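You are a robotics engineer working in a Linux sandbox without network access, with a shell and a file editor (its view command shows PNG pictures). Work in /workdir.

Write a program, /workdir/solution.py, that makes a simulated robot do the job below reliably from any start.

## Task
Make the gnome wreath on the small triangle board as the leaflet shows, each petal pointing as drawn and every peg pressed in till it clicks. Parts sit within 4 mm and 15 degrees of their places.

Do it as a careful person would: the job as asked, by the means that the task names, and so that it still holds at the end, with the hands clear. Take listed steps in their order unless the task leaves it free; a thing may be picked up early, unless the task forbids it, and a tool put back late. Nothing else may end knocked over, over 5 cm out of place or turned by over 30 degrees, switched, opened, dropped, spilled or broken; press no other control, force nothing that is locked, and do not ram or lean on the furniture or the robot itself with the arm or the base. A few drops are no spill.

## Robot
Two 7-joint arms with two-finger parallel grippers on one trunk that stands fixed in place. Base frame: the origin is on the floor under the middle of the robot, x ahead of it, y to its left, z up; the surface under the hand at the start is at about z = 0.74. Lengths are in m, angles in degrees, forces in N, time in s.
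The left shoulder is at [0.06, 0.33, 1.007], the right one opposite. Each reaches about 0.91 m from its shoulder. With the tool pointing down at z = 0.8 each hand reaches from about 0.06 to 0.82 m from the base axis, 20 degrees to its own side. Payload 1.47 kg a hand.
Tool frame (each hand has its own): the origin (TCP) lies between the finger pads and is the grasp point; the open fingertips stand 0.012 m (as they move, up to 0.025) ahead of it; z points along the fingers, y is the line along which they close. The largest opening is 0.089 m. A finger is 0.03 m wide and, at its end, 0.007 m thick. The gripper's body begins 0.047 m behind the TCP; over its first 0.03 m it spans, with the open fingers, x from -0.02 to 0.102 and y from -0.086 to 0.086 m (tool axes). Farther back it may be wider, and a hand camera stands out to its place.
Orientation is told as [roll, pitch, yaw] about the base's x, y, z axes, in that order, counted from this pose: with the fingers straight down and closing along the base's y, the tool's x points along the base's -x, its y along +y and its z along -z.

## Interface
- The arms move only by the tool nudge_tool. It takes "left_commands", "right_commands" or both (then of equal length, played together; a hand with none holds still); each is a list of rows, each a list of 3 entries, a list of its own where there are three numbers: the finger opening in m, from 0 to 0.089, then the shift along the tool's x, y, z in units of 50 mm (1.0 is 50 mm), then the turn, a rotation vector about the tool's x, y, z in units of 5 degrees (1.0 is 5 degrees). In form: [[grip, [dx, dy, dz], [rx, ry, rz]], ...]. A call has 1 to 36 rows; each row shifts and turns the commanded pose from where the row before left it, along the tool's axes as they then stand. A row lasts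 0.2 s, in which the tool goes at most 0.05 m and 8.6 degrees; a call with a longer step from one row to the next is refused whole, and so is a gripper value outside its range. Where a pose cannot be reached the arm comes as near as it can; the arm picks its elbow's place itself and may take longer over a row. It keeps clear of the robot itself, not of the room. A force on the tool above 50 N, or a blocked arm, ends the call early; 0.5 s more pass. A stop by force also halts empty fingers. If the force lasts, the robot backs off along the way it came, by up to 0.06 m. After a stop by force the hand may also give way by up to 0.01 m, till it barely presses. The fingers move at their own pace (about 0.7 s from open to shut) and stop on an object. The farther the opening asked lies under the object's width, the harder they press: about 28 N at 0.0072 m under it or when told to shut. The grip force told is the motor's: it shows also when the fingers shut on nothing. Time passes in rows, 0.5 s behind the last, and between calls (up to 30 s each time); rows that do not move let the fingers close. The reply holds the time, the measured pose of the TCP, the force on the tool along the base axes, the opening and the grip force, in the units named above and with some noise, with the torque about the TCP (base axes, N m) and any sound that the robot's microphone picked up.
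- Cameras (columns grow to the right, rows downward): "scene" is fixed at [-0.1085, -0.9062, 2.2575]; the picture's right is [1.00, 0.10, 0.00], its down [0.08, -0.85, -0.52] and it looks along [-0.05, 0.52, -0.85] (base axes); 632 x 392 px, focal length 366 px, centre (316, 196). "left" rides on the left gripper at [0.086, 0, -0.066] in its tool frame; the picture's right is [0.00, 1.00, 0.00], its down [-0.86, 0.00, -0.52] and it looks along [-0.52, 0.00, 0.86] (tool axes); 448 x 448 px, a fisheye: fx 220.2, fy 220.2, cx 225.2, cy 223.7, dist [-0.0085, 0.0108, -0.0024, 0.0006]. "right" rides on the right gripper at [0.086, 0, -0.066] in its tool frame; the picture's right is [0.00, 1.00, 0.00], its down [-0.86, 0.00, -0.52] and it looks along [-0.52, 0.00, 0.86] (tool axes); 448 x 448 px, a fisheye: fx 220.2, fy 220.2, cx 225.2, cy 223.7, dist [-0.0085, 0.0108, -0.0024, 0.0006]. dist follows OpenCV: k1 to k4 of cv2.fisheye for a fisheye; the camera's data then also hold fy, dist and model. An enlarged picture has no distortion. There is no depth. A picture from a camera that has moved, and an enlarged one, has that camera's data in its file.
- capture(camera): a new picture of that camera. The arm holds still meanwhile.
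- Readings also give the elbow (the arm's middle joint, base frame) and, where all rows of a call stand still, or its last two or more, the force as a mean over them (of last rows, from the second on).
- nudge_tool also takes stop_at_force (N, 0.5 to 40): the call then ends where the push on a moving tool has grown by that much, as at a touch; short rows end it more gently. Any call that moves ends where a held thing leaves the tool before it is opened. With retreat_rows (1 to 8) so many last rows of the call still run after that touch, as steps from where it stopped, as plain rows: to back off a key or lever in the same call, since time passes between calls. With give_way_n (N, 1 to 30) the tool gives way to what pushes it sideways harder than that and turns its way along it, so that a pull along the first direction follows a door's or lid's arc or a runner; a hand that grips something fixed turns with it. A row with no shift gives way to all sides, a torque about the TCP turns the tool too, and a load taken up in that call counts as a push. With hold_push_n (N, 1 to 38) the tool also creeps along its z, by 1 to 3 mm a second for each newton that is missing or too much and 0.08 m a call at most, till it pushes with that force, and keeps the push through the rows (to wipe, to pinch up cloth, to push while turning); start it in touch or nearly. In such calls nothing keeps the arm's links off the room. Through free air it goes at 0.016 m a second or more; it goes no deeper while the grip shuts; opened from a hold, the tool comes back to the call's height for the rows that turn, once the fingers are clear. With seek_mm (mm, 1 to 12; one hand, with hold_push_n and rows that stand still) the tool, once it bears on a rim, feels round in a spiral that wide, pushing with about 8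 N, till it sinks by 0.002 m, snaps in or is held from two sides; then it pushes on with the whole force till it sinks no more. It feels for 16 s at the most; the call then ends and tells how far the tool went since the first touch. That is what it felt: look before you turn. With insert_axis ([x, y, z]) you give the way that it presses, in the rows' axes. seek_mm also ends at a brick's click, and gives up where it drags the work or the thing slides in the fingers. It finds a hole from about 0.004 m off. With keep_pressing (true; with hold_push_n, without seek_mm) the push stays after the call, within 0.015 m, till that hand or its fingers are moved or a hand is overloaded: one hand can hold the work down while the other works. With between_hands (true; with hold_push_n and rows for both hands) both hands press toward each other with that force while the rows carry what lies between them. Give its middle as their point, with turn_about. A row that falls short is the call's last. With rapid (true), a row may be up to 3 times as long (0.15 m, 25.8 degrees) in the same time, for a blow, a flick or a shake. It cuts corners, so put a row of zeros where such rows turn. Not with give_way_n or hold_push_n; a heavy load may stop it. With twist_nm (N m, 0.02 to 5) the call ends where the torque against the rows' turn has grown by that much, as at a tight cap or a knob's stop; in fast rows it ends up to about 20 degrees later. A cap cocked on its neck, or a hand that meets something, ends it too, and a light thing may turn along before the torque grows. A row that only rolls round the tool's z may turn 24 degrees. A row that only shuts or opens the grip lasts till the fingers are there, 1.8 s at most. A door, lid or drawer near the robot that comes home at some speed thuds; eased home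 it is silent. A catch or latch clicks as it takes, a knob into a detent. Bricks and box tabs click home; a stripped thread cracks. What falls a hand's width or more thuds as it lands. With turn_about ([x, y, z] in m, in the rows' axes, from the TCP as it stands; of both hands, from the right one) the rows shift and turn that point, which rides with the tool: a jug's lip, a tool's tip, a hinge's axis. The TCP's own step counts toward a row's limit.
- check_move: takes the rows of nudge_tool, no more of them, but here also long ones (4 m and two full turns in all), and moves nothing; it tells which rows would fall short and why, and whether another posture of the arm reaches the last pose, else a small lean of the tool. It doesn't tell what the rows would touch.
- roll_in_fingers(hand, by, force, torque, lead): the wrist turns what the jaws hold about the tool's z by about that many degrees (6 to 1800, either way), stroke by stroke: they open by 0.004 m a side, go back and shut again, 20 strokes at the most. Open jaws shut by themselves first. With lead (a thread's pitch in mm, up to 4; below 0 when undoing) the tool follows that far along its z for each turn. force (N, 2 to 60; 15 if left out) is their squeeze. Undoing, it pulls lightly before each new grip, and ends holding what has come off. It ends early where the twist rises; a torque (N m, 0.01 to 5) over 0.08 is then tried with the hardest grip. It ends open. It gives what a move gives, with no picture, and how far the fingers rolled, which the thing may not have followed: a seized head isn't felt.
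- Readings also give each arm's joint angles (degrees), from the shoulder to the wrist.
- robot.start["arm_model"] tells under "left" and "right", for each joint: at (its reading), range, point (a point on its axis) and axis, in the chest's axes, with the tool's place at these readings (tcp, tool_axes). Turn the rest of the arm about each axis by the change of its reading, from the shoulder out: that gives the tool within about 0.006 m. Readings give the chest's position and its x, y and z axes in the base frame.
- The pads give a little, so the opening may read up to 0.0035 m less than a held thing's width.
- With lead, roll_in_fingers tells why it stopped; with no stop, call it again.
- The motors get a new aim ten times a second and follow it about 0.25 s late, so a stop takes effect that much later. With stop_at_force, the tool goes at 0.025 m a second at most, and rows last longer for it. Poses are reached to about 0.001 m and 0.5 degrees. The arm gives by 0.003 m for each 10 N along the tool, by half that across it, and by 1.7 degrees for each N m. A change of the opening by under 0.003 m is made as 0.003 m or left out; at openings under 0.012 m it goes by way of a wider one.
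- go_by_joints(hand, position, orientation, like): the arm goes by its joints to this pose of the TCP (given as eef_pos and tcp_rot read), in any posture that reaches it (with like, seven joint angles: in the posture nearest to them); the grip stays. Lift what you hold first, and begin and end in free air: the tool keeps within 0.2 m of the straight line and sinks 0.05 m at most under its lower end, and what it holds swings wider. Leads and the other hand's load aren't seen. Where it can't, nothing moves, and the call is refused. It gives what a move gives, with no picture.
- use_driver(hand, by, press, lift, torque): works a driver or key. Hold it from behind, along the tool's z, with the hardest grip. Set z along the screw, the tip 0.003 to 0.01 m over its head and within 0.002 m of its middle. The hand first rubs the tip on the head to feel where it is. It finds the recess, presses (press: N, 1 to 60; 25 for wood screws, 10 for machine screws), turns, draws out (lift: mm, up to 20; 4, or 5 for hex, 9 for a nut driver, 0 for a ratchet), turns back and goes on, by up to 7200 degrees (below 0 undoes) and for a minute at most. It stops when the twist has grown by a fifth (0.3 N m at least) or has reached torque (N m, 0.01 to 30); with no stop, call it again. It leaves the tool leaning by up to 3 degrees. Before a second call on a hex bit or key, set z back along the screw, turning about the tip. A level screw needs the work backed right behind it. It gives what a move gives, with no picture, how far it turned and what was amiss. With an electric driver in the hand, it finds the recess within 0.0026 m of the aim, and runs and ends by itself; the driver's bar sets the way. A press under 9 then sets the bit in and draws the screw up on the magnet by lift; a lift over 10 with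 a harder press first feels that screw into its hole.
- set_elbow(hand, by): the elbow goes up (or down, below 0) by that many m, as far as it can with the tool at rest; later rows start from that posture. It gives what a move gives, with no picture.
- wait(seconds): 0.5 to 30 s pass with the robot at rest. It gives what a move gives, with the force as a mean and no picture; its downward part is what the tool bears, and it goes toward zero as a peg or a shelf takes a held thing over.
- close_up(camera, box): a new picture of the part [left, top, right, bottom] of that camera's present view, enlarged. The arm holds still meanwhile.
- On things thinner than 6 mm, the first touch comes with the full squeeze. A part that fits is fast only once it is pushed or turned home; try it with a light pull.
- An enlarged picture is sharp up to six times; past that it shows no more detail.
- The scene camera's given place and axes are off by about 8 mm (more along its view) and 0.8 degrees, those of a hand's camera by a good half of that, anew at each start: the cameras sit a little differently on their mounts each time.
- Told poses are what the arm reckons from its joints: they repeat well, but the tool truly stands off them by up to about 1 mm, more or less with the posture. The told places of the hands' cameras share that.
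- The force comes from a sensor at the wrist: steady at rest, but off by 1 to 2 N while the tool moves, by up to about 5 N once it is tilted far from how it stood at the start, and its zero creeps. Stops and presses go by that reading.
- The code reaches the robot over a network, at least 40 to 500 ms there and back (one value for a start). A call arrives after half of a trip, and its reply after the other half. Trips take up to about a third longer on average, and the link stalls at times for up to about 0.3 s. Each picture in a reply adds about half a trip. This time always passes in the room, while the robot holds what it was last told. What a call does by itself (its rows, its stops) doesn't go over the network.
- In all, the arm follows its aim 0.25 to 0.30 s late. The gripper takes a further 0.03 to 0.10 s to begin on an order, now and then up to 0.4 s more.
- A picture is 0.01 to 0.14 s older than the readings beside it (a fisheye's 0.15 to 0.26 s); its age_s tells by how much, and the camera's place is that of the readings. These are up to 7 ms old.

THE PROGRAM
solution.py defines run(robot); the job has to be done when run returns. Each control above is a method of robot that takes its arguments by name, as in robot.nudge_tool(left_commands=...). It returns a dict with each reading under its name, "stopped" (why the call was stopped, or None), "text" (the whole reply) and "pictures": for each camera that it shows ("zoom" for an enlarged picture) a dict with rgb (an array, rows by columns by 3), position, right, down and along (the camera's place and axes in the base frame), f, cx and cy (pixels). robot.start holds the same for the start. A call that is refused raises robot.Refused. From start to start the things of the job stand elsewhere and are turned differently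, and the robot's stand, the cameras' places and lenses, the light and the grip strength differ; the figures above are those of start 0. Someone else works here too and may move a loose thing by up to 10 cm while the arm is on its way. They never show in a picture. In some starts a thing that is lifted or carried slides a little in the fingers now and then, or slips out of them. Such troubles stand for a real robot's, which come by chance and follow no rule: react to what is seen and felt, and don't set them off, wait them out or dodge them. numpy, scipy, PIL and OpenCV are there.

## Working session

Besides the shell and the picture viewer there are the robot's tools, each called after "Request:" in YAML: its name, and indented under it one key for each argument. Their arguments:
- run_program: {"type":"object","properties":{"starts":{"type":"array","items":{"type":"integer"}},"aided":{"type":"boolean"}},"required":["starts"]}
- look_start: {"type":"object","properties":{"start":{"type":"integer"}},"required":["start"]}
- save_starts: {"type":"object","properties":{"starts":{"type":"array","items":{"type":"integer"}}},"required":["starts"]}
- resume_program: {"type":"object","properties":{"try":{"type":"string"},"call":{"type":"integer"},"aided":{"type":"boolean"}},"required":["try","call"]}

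Start 0 reads:
t: 0.0
left_eef_pos: [0.3842, 0.0771, 1.0888]
left_tcp_rot: [0.0, 0.0, 0.1]
left_force: [0.0, 0.0, 0.0]
left_torque: [0.0, 0.0, 0.0]
left_grip_width: 0.0887
left_finger_force: 0.1
left_joint angles: [46.7, -13.1, -7.6, 110.6, -1.7, 82.4, -140.4]
left_elbow: [0.054, 0.346, 1.304]
right_eef_pos: [0.3889, -0.2508, 1.0498]
right_tcp_rot: [-0.1, 0.1, 0.0]
right_force: [0.0, 0.0, 0.0]
right_torque: [0.0, 0.0, 0.0]
right_grip_width: 0.0887
right_finger_force: 0.0
right_joint angles: [74.1, -42.3, -43.1, 127.6, -27.5, 86.5, -138.7]
right_elbow: [0.048, -0.502, 1.25]
chest position: [-0.0001, -0.0, 1.0071]
chest axes: [[1.0, 0.0004, 0.0], [-0.0004, 1.0, 0.0], [0.0, 0.0, 1.0]]
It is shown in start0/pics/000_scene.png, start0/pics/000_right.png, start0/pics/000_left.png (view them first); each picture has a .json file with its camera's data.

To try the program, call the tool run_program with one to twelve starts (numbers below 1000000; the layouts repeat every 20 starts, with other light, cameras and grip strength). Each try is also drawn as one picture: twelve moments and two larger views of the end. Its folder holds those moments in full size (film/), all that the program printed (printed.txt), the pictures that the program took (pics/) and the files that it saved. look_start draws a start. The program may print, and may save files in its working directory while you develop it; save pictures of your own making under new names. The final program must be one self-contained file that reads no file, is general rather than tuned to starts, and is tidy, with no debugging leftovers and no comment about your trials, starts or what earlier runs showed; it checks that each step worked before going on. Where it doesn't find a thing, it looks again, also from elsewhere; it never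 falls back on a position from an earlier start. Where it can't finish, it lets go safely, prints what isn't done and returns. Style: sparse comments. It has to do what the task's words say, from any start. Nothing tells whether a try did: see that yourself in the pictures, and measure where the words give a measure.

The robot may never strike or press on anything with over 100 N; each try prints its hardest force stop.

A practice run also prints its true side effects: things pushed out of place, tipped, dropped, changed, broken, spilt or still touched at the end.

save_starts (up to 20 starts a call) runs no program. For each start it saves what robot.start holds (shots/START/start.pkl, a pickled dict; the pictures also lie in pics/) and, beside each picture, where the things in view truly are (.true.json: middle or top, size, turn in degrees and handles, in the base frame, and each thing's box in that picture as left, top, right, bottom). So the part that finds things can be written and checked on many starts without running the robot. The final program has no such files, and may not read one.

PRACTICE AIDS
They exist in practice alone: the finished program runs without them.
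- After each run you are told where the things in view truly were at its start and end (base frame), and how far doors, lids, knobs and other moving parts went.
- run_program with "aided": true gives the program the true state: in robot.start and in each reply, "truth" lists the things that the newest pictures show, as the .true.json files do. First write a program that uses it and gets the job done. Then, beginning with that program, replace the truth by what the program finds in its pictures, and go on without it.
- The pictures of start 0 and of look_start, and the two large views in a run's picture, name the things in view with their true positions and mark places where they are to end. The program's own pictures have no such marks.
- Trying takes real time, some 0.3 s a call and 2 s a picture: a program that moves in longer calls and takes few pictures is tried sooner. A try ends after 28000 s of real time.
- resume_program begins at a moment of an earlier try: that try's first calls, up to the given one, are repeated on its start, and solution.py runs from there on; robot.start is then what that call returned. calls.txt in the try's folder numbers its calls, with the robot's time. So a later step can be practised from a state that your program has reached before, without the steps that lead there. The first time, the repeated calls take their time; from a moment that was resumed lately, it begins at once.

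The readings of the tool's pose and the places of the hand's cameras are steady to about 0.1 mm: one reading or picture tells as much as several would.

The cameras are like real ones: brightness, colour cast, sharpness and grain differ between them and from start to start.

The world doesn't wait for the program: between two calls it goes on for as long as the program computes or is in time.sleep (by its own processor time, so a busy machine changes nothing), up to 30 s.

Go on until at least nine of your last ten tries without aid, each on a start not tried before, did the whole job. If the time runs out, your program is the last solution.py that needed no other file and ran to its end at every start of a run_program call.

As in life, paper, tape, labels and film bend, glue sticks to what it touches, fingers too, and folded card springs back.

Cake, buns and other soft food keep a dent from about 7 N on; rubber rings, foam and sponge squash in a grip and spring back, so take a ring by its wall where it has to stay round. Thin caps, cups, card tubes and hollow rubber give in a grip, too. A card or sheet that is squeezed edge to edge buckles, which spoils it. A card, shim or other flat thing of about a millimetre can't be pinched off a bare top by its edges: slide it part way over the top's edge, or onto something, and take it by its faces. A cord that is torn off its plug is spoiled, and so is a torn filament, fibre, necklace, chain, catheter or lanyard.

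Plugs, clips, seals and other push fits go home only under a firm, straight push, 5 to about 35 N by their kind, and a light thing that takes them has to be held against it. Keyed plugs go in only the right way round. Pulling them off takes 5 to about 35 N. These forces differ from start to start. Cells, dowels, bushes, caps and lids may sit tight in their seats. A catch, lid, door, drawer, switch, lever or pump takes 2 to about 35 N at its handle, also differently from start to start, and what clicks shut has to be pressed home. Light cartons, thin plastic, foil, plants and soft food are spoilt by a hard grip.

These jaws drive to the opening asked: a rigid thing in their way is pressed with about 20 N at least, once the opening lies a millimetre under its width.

```bash
cd /workdir; ls -laR . | head -50; cat start0/pics/*.json; nproc; python3 -c "import cv2, numpy, scipy; print(cv2.__version__, numpy.__version__, scipy.__version__)"
```

```text
.:
total 16
drwxr-xr-x  4 agent agent 4096 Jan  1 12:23 .
drwxr-xr-x 22 root  root  4096 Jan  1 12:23 ..
drwxr-xr-x  2 agent agent 4096 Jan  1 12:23 pics
drwxr-xr-x  3 agent agent 4096 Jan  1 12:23 start0

./pics:
total 8
drwxr-xr-x 2 agent agent 4096 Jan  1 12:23 .
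drwxr-xr-x 4 agent agent 4096 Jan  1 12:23 ..

./start0:
total 12
drwxr-xr-x 3 agent agent 4096 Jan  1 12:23 .
drwxr-xr-x 4 agent agent 4096 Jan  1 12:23 ..
drwxr-xr-x 2 agent agent 4096 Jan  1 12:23 pics

./start0/pics:
total 976
drwxr-xr-x 2 agent agent   4096 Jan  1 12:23 .
drwxr-xr-x 3 agent agent   4096 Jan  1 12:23 ..
-rw-r--r-- 1 agent agent    272 Jan  1  1970 000_left.json
-rw-r--r-- 1 agent agent 290635 Jan  1  1970 000_left.png
-rw-r--r-- 1 agent agent    272 Jan  1  1970 000_right.json
-rw-r--r-- 1 agent agent 289731 Jan  1  1970 000_right.png
-rw-r--r-- 1 agent agent    197 Jan  1  1970 000_scene.json
-rw-r--r-- 1 agent agent 397115 Jan  1  1970 000_scene.png
{"position": [0.298, 0.0762, 1.1546], "right": [-0.0008, 1.0, 0.0024], "down": [0.8554, -0.0005, 0.5179], "along": [0.5179, 0.0024, -0.8554], "f": 220.2, "cx": 225.2, "cy": 223.7, "fy": 220.2, "dist": [-0.0085, 0.0108, -0.0024, 0.0006], "model": "fisheye", "age_s": 0.227}{"position": [0.3033, -0.2513, 1.1169], "right": [0.0012, 1.0, 0.0002], "down": [0.856, -0.0011, 0.5169], "along": [0.5169, -0.0005, -0.856], "f": 220.2, "cx": 225.2, "cy": 223.7, "fy": 220.2, "dist": [-0.0085, 0.0108, -0.0024, 0.0006], "model": "fisheye", "age_s": 0.179}{"position": [-0.1085, -0.9062, 2.2575], "right": [0.9954, 0.0954, 0.0], "down": [0.0814, -0.8488, -0.5224], "along": [-0.0498, 0.52, -0.8527], "f": 365.6, "cx": 316.0, "cy": 196.0, "age_s": 0.091}2
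4.12.0 2.3.5 1.16.1
```

View /workdir/start0/pics/000_scene.png

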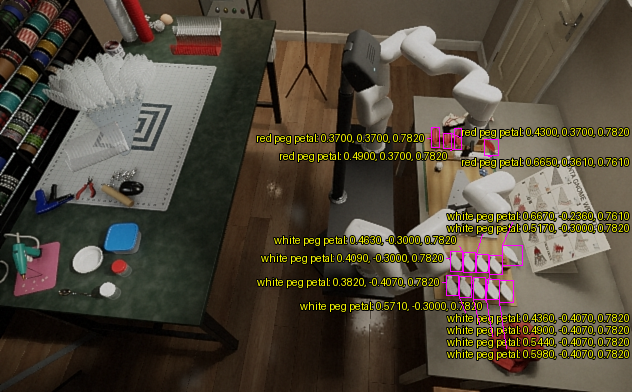

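View /workdir/start0/pics/000_right.png

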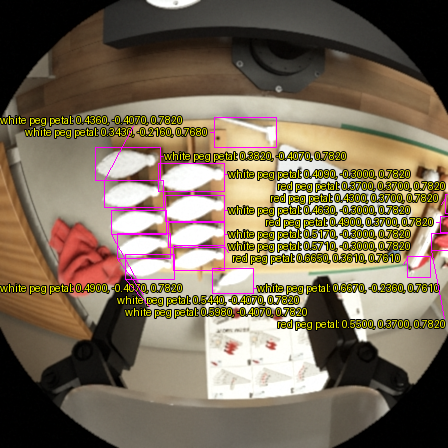

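View /workdir/start0/pics/000_left.png

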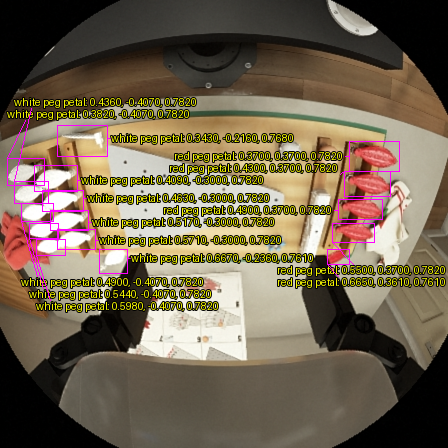

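Request:
save_starts:
  starts: [0,1,2,3,4,5,6,7,8,9,10,11,12,13,14,15,16,17,18,19]

```text
shots/0: start.pkl, pics/000_scene.true.json, pics/000_right.true.json, pics/000_left.true.json
shots/1: start.pkl, pics/000_scene.true.json, pics/000_right.true.json, pics/000_left.true.json
shots/2: start.pkl, pics/000_scene.true.json, pics/000_right.true.json, pics/000_left.true.json
shots/3: start.pkl, pics/000_scene.true.json, pics/000_right.true.json, pics/000_left.true.json
shots/4: start.pkl, pics/000_scene.true.json, pics/000_right.true.json, pics/000_left.true.json
shots/5: start.pkl, pics/000_scene.true.json, pics/000_right.true.json, pics/000_left.true.json
shots/6: start.pkl, pics/000_scene.true.json, pics/000_right.true.json, pics/000_left.true.json
shots/7: start.pkl, pics/000_scene.true.json, pics/000_right.true.json, pics/000_left.true.json
shots/8: start.pkl, pics/000_scene.true.json, pics/000_right.true.json, pics/000_left.true.json
shots/9: start.pkl, pics/000_scene.true.json, pics/000_right.true.json, pics/000_left.true.json
shots/10: start.pkl, pics/000_scene.true.json, pics/000_right.true.json, pics/000_left.true.json
shots/11: start.pkl, pics/000_scene.true.json, pics/000_right.true.json, pics/000_left.true.json
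shots/12: start.pkl, pics/000_scene.true.json, pics/000_right.true.json, pics/000_left.true.json
shots/13: start.pkl, pics/000_scene.true.json, pics/000_right.true.json, pics/000_left.true.json
shots/14: start.pkl, pics/000_scene.true.json, pics/000_right.true.json, pics/000_left.true.json
shots/15: start.pkl, pics/000_scene.true.json, pics/000_right.true.json, pics/000_left.true.json
shots/16: start.pkl, pics/000_scene.true.json, pics/000_right.true.json, pics/000_left.true.json
shots/17: start.pkl, pics/000_scene.true.json, pics/000_right.true.json, pics/000_left.true.json
shots/18: start.pkl, pics/000_scene.true.json, pics/000_right.true.json, pics/000_left.true.json
shots/19: start.pkl, pics/000_scene.true.json, pics/000_right.true.json, pics/000_left.true.json
```

Request:
look_start:
  start: 1

```text
t: 0.0
left_eef_pos: [0.4402, 0.1423, 1.0198]
left_tcp_rot: [0.0, 0.1, 0.0]
left_force: [0.0, 0.0, 0.0]
left_torque: [0.0, 0.0, 0.0]
left_grip_width: 0.0888
left_finger_force: 0.2
left_joint angles: [77.0, -15.3, -45.6, 119.1, -11.4, 72.2, -144.1]
left_elbow: [0.0871, 0.379, 1.2991]
right_eef_pos: [0.4197, -0.1953, 1.0581]
right_tcp_rot: [0.0, -0.1, 0.0]
right_force: [0.0, 0.0, 0.0]
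right_torque: [0.0, 0.0, 0.0]
right_grip_width: 0.0888
right_finger_force: 0.0
right_joint angles: [81.3, -30.6, -47.4, 119.7, -22.2, 82.6, -138.8]
right_elbow: [0.08, -0.4534, 1.277]
chest position: [-0.0001, -0.0002, 1.0072]
chest axes: [[1.0, 0.0004, 0.0], [-0.0004, 1.0, 0.0], [0.0, 0.0, 1.0]]
pictures: runs/002_start1/pics/000_scene.png, runs/002_start1/pics/000_right.png, runs/002_start1/pics/000_left.png
```

```bash
cd /workdir; ls shots/0 shots/0/pics; for c in scene left right; do echo $c; python3 -c "
import json
d=json.load(open('shots/0/pics/000_$c.true.json'))
print(type(d))
for t in (d if isinstance(d,list) else d.items()): print(t)
"; done; python3 -c "
import pickle
d=pickle.load(open('shots/0/start.pkl','rb'))
for k,v in d.items():
    if k!='pictures': print(k,':',v)
for k,v in d['pictures'].items(): print(k,{a:(b if a!='rgb' else b.shape) for a,b in v.items()})
"
```

```text
shots/0:
pics
start.pkl

shots/0/pics:
000_left.json
000_left.png
000_left.true.json
000_right.json
000_right.png
000_right.true.json
000_scene.json
000_scene.png
000_scene.true.json
scene
<class 'dict'>
('time_s', 0.0)
('things', [{'name': 'white peg petal', 'centre': [0.343, -0.216, 0.768], 'size': [0.092, 0.039, 0.06], 'yaw': -81.0, 'tilt': 90, 'foot_top_z': [0.736, 0.799]}, {'name': 'white peg petal', 'centre': [0.409, -0.3, 0.782], 'size': [0.092, 0.039, 0.06], 'yaw': -90.0, 'tilt': 1, 'foot_top_z': [0.751, 0.813], 'box': [450, 251, 462, 271]}, {'name': 'white peg petal', 'centre': [0.463, -0.3, 0.782], 'size': [0.092, 0.039, 0.06], 'yaw': -90.0, 'tilt': 1, 'foot_top_z': [0.751, 0.813], 'box': [463, 252, 475, 272]}, {'name': 'white peg petal', 'centre': [0.517, -0.3, 0.782], 'size': [0.092, 0.039, 0.06], 'yaw': -90.0, 'tilt': 1, 'foot_top_z': [0.751, 0.813], 'box': [476, 254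, 488, 272]}, {'name': 'white peg petal', 'centre': [0.571, -0.3, 0.782], 'size': [0.092, 0.039, 0.06], 'yaw': -90.0, 'tilt': 1, 'foot_top_z': [0.751, 0.813], 'box': [489, 255, 502, 274]}, {'name': 'white peg petal', 'centre': [0.667, -0.236, 0.761], 'size': [0.092, 0.039, 0.06], 'yaw': 121.0, 'tilt': 158, 'foot_top_z': [0.715, 0.807], 'box': [502, 245, 522, 265]}, {'name': 'white peg petal', 'centre': [0.382, -0.407, 0.782], 'size': [0.092, 0.039, 0.06], 'yaw': -90.0, 'tilt': 1, 'foot_top_z': [0.751, 0.813], 'box': [446, 275, 458, 295]}, {'name': 'white peg petal', 'centre': [0.436, -0.407, 0.782], 'size': [0.092, 0.039, 0.06], 'yaw': -90.0, 'tilt': 1, 'foot_top_z': [0.751, 0.813], 'box': [459, 276, 471, 297]}, {'name': 'white peg petal', 'centre': [0.49, -0.407, 0.782], 'size': [0.092, 0.039, 0.06], 'yaw': -90.0, 'tilt': 1, 'foot_top_z': [0.751, 0.813], 'box': [473, 277, 485, 299]}, {'name': 'white peg petal', 'centre': [0.544, -0.407, 0.782], 'size': [0.092, 0.039, 0.06], 'yaw': -90.0, 'tilt': 1, 'foot_top_z': [0.751, 0.813], 'box': [486, 279, 499, 299]}, {'name': 'white peg petal', 'centre': [0.598, -0.407, 0.782], 'size': [0.092, 0.039, 0.06], 'yaw': -90.0, 'tilt': 1, 'foot_top_z': [0.751, 0.813], 'box': [499, 280, 513, 302]}, {'name': 'red peg petal', 'centre': [0.37, 0.37, 0.782], 'size': [0.092, 0.039, 0.06], 'yaw': -90.0, 'tilt': 1, 'foot_top_z': [0.751, 0.813], 'box': [431, 127, 439, 147]}, {'name': 'red peg petal', 'centre': [0.43, 0.37, 0.782], 'size': [0.092, 0.039, 0.06], 'yaw': -90.0, 'tilt': 1, 'foot_top_z': [0.751, 0.813], 'box': [443, 133, 451, 148]}, {'name': 'red peg petal', 'centre': [0.49, 0.37, 0.782], 'size': [0.092, 0.039, 0.06], 'yaw': -90.0, 'tilt': 1, 'foot_top_z': [0.751, 0.813], 'box': [454, 128, 461, 149]}, {'name': 'red peg petal', 'centre':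 [0.55, 0.37, 0.782], 'size': [0.092, 0.039, 0.06], 'yaw': -90.0, 'tilt': 1, 'foot_top_z': [0.751, 0.813]}, {'name': 'red peg petal', 'centre': [0.665, 0.361, 0.761], 'size': [0.092, 0.039, 0.06], 'yaw': -66.0, 'tilt': 158, 'foot_top_z': [0.715, 0.807], 'box': [484, 139, 498, 155]}])
left
<class 'dict'>
('time_s', 0.0)
('things', [{'name': 'white peg petal', 'centre': [0.343, -0.216, 0.768], 'size': [0.092, 0.039, 0.06], 'yaw': -81.0, 'tilt': 90, 'foot_top_z': [0.736, 0.799], 'box': [57, 125, 107, 156]}, {'name': 'white peg petal', 'centre': [0.409, -0.3, 0.782], 'size': [0.092, 0.039, 0.06], 'yaw': -90.0, 'tilt': 1, 'foot_top_z': [0.751, 0.813], 'box': [34, 165, 77, 191]}, {'name': 'white peg petal', 'centre': [0.463, -0.3, 0.782], 'size': [0.092, 0.039, 0.06], 'yaw': -90.0, 'tilt': 1, 'foot_top_z': [0.751, 0.813], 'box': [42, 190, 83, 211]}, {'name': 'white peg petal', 'centre': [0.517, -0.3, 0.782], 'size': [0.092, 0.039, 0.06], 'yaw': -90.0, 'tilt': 1, 'foot_top_z': [0.751, 0.813], 'box': [50, 210, 88, 230]}, {'name': 'white peg petal', 'centre': [0.571, -0.3, 0.782], 'size': [0.092, 0.039, 0.06], 'yaw': -90.0, 'tilt': 1, 'foot_top_z': [0.751, 0.813], 'box': [57, 229, 95, 249]}, {'name': 'white peg petal', 'centre': [0.667, -0.236, 0.761], 'size': [0.092, 0.039, 0.06], 'yaw': 121.0, 'tilt': 158, 'foot_top_z': [0.715, 0.807], 'box': [99, 249, 127, 273]}, {'name': 'white peg petal', 'centre': [0.382, -0.407, 0.782], 'size': [0.092, 0.039, 0.06], 'yaw': -90.0, 'tilt': 1, 'foot_top_z': [0.751, 0.813], 'box': [7, 158, 44, 185]}, {'name': 'white peg petal', 'centre': [0.436, -0.407, 0.782], 'size': [0.092, 0.039, 0.06], 'yaw': -90.0, 'tilt': 1, 'foot_top_z': [0.751, 0.813], 'box': [14, 181, 48, 203]}, {'name': 'white peg petal', 'centre': [0.49, -0.407, 0.782], 'size': [0.092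, 0.039, 0.06], 'yaw': -90.0, 'tilt': 1, 'foot_top_z': [0.751, 0.813], 'box': [21, 203, 53, 221]}, {'name': 'white peg petal', 'centre': [0.544, -0.407, 0.782], 'size': [0.092, 0.039, 0.06], 'yaw': -90.0, 'tilt': 1, 'foot_top_z': [0.751, 0.813], 'box': [29, 223, 58, 238]}, {'name': 'white peg petal', 'centre': [0.598, -0.407, 0.782], 'size': [0.092, 0.039, 0.06], 'yaw': -90.0, 'tilt': 1, 'foot_top_z': [0.751, 0.813], 'box': [36, 239, 65, 255]}, {'name': 'red peg petal', 'centre': [0.37, 0.37, 0.782], 'size': [0.092, 0.039, 0.06], 'yaw': -90.0, 'tilt': 1, 'foot_top_z': [0.751, 0.813], 'box': [349, 141, 399, 171]}, {'name': 'red peg petal', 'centre': [0.43, 0.37, 0.782], 'size': [0.092, 0.039, 0.06], 'yaw': -90.0, 'tilt': 1, 'foot_top_z': [0.751, 0.813], 'box': [344, 171, 390, 196]}, {'name': 'red peg petal', 'centre': [0.49, 0.37, 0.782], 'size': [0.092, 0.039, 0.06], 'yaw': -90.0, 'tilt': 1, 'foot_top_z': [0.751, 0.813], 'box': [338, 199, 382, 219]}, {'name': 'red peg petal', 'centre': [0.55, 0.37, 0.782], 'size': [0.092, 0.039, 0.06], 'yaw': -90.0, 'tilt': 1, 'foot_top_z': [0.751, 0.813], 'box': [332, 223, 374, 242]}, {'name': 'red peg petal', 'centre': [0.665, 0.361, 0.761], 'size': [0.092, 0.039, 0.06], 'yaw': -66.0, 'tilt': 158, 'foot_top_z': [0.715, 0.807], 'box': [327, 249, 349, 264]}])
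right
<class 'dict'>
('time_s', 0.0)
('things', [{'name': 'white peg petal', 'centre': [0.343, -0.216, 0.768], 'size': [0.092, 0.039, 0.06], 'yaw': -81.0, 'tilt': 90, 'foot_top_z': [0.736, 0.799], 'box': [214, 117, 276, 147]}, {'name': 'white peg petal', 'centre': [0.409, -0.3, 0.782], 'size': [0.092, 0.039, 0.06], 'yaw': -90.0, 'tilt': 1, 'foot_top_z': [0.751, 0.813], 'box': [158, 163, 224, 191]}, {'name': 'white peg petal', 'centre': [0.463, -0.3, 0.782], 'size': [0.092, 0.039, 0.06], 'yaw': -90.0, 'tilt': 1, 'foot_top_z': [0.751, 0.813], 'box': [165, 195, 224, 221]}, {'name': 'white peg petal', 'centre': [0.517, -0.3, 0.782], 'size': [0.092, 0.039, 0.06], 'yaw': -90.0, 'tilt': 1, 'foot_top_z': [0.751, 0.813], 'box': [168, 222, 224, 247]}, {'name': 'white peg petal', 'centre': [0.571, -0.3, 0.782], 'size': [0.092, 0.039, 0.06], 'yaw': -90.0, 'tilt': 1, 'foot_top_z': [0.751, 0.813], 'box': [173, 245, 224, 270]}, {'name': 'white peg petal', 'centre': [0.667, -0.236, 0.761], 'size': [0.092, 0.039, 0.06], 'yaw': 121.0, 'tilt': 158, 'foot_top_z': [0.715, 0.807], 'box': [212, 268, 253, 293]}, {'name': 'white peg petal', 'centre': [0.382, -0.407, 0.782], 'size': [0.092, 0.039, 0.06], 'yaw': -90.0, 'tilt': 1, 'foot_top_z': [0.751, 0.813], 'box': [95, 147, 160, 180]}, {'name': 'white peg petal', 'centre': [0.436, -0.407, 0.782], 'size': [0.092, 0.039, 0.06], 'yaw': -90.0, 'tilt': 1, 'foot_top_z': [0.751, 0.813], 'box': [104, 180, 163, 207]}, {'name': 'white peg petal', 'centre': [0.49, -0.407, 0.782], 'size': [0.092, 0.039, 0.06], 'yaw': -90.0, 'tilt': 1, 'foot_top_z': [0.751, 0.813], 'box': [111, 210, 166, 234]}, {'name': 'white peg petal', 'centre': [0.544, -0.407, 0.782], 'size': [0.092, 0.039, 0.06], 'yaw': -90.0, 'tilt': 1, 'foot_top_z': [0.751, 0.813], 'box': [117, 233, 170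, 258]}, {'name': 'white peg petal', 'centre': [0.598, -0.407, 0.782], 'size': [0.092, 0.039, 0.06], 'yaw': -90.0, 'tilt': 1, 'foot_top_z': [0.751, 0.813], 'box': [125, 254, 174, 279]}, {'name': 'red peg petal', 'centre': [0.37, 0.37, 0.782], 'size': [0.092, 0.039, 0.06], 'yaw': -90.0, 'tilt': 1, 'foot_top_z': [0.751, 0.813], 'box': [452, 169, 475, 194]}, {'name': 'red peg petal', 'centre': [0.43, 0.37, 0.782], 'size': [0.092, 0.039, 0.06], 'yaw': -90.0, 'tilt': 1, 'foot_top_z': [0.751, 0.813], 'box': [445, 194, 473, 213]}, {'name': 'red peg petal', 'centre': [0.49, 0.37, 0.782], 'size': [0.092, 0.039, 0.06], 'yaw': -90.0, 'tilt': 1, 'foot_top_z': [0.751, 0.813], 'box': [440, 216, 465, 232]}, {'name': 'red peg petal', 'centre': [0.55, 0.37, 0.782], 'size': [0.092, 0.039, 0.06], 'yaw': -90.0, 'tilt': 1, 'foot_top_z': [0.751, 0.813], 'box': [431, 233, 457, 250]}, {'name': 'red peg petal', 'centre': [0.665, 0.361, 0.761], 'size': [0.092, 0.039, 0.06], 'yaw': -66.0, 'tilt': 158, 'foot_top_z': [0.715, 0.807], 'box': [407, 256, 430, 277]}])
stopped : None
text : t: 0.0
left_eef_pos: [0.3842, 0.0771, 1.0888]
left_tcp_rot: [0.0, 0.0, 0.1]
left_force: [0.0, 0.0, 0.0]
left_torque: [0.0, 0.0, 0.0]
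left_grip_width: 0.0887
left_finger_force: 0.1
left_joint angles: [46.7, -13.1, -7.6, 110.6, -1.7, 82.4, -140.4]
left_elbow: [0.054, 0.346, 1.304]
right_eef_pos: [0.3889, -0.2508, 1.0498]
right_tcp_rot: [-0.1, 0.1, 0.0]
right_force: [0.0, 0.0, 0.0]
right_torque: [0.0, 0.0, 0.0]
right_grip_width: 0.0887
right_finger_force: 0.0
right_joint angles: [74.1, -42.3, -43.1, 127.6, -27.5, 86.5, -138.7]
right_elbow: [0.048, -0.502, 1.25]
chest position: [-0.0001, -0.0, 1.0071]
chest axes: [[1.0, 0.0004, 0.0], [-0.0004, 1.0, 0.0], [0.0, 0.0, 1.0]]
t : 0.0
left_eef_pos : [0.3842, 0.0771, 1.0888]
left_tcp_rot : [0.0, 0.0, 0.1]
left_force : [0.0, 0.0, 0.0]
left_torque : [0.0, 0.0, 0.0]
left_grip_width : 0.0887
left_finger_force : 0.1
left_joint angles : [46.7, -13.1, -7.6, 110.6, -1.7, 82.4, -140.4]
left_elbow : [0.054, 0.346, 1.304]
right_eef_pos : [0.3889, -0.2508, 1.0498]
right_tcp_rot : [-0.1, 0.1, 0.0]
right_force : [0.0, 0.0, 0.0]
right_torque : [0.0, 0.0, 0.0]
right_grip_width : 0.0887
right_finger_force : 0.0
right_joint angles : [74.1, -42.3, -43.1, 127.6, -27.5, 86.5, -138.7]
right_elbow : [0.048, -0.502, 1.25]
chest position : [-0.0001, -0.0, 1.0071]
chest axes : [[1.0, 0.0004, 0.0], [-0.0004, 1.0, 0.0], [0.0, 0.0, 1.0]]
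arm_model : {'left': {'at': [46.73, -13.06, -7.6, 110.55, -1.75, 82.44, -140.4], 'range': [[-175.0, 175.0], [-116.0, 118.0], [-175.0, 175.0], [-3.0, 181.0], [-175.0, 175.0], [-95.0, 178.0], [-175.0, 175.0]], 'point': [[0.06, 0.33, 0.0], [0.06, 0.33, 0.0], [0.0146, 0.3782, 0.2854], [0.0544, 0.3461, 0.2972], [0.3256, 0.1252, 0.3287], [0.3256, 0.1252, 0.3287], [0.3842, 0.0769, 0.2316]], 'axis': [[0.0, 0.0, -1.0], [0.7281, 0.6855, 0.0], [0.1549, -0.1645, -0.9741], [0.6333, 0.7733, -0.0299], [-0.7643, 0.6311, 0.1322], [0.6367, 0.7711, 0.0003], [0.0003, -0.0007, 1.0]], 'slides': [False, False, False, False, False, False, False], 'tcp': [0.3841, 0.077, 0.0818], 'tool_axes': [[-1.0, -0.0008, 0.0003], [-0.0008, 1.0, 0.0007], [-0.0003, 0.0007, -1.0]]}, 'right': {'at': [74.09, -42.3, -43.1, 127.64, -27.46, 86.51, -138.68], 'range': [[-175.0, 175.0], [-116.0, 118.0], [-175.0, 175.0], [-3.0, 181.0], [-175.0, 175.0], [-95.0, 178.0], [-175.0, 175.0]], 'point': [[0.06, -0.33, 0.0], [0.06, -0.33, 0.0], [0.0059, -0.5196, 0.2167], [0.0482, -0.5022, 0.2425], [0.3319, -0.3008, 0.2897], [0.3319, -0.3008, 0.2897], [0.389, -0.2508, 0.1926]], 'axis': [[0.0, 0.0, 1.0], [-0.9617, 0.2741, 0.0], [-0.1845, -0.6473, 0.7396], [-0.5637, 0.6861, 0.4599], [0.7502, 0.6582, -0.0625], [-0.6595, 0.7517, -0.0005], [-0.0009, -0.0014, -1.0]], 'slides': [False, False, False, False, False, False, False], 'tcp': [0.3889, -0.251, 0.0428], 'tool_axes': [[-1.0, 0.0009, 0.0009], [0.0009, 1.0, -0.0014], [-0.0009, -0.0014, -1.0]]}}
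scene {'position': array([-0.1085, -0.9062,  2.2575]), 'right': array([0.9954, 0.0954, 0.    ]), 'down': array([ 0.0814, -0.8488, -0.5224]), 'along': array([-0.0498,  0.52  , -0.8527]), 'f': 365.6, 'cx': 316.0, 'cy': 196.0, 'age_s': 0.091, 'rgb': (392, 632, 3)}
right {'position': array([ 0.3033, -0.2513,  1.1169]), 'right': array([1.2e-03, 1.0e+00, 2.0e-04]), 'down': array([ 0.856 , -0.0011,  0.5169]), 'along': array([ 5.169e-01, -5.000e-04, -8.560e-01]), 'f': 220.2, 'cx': 225.2, 'cy': 223.7, 'fy': 220.2, 'dist': array([-0.0085,  0.0108, -0.0024,  0.0006]), 'model': 'fisheye', 'age_s': 0.179, 'rgb': (448, 448, 3)}
left {'position': array([0.298 , 0.0762, 1.1546]), 'right': array([-8.0e-04,  1.0e+00,  2.4e-03]), 'down': array([ 8.554e-01, -5.000e-04,  5.179e-01]), 'along': array([ 0.5179,  0.0024, -0.8554]), 'f': 220.2, 'cx': 225.2, 'cy': 223.7, 'fy': 220.2, 'dist': array([-0.0085,  0.0108, -0.0024,  0.0006]), 'model': 'fisheye', 'age_s': 0.227, 'rgb': (448, 448, 3)}
```

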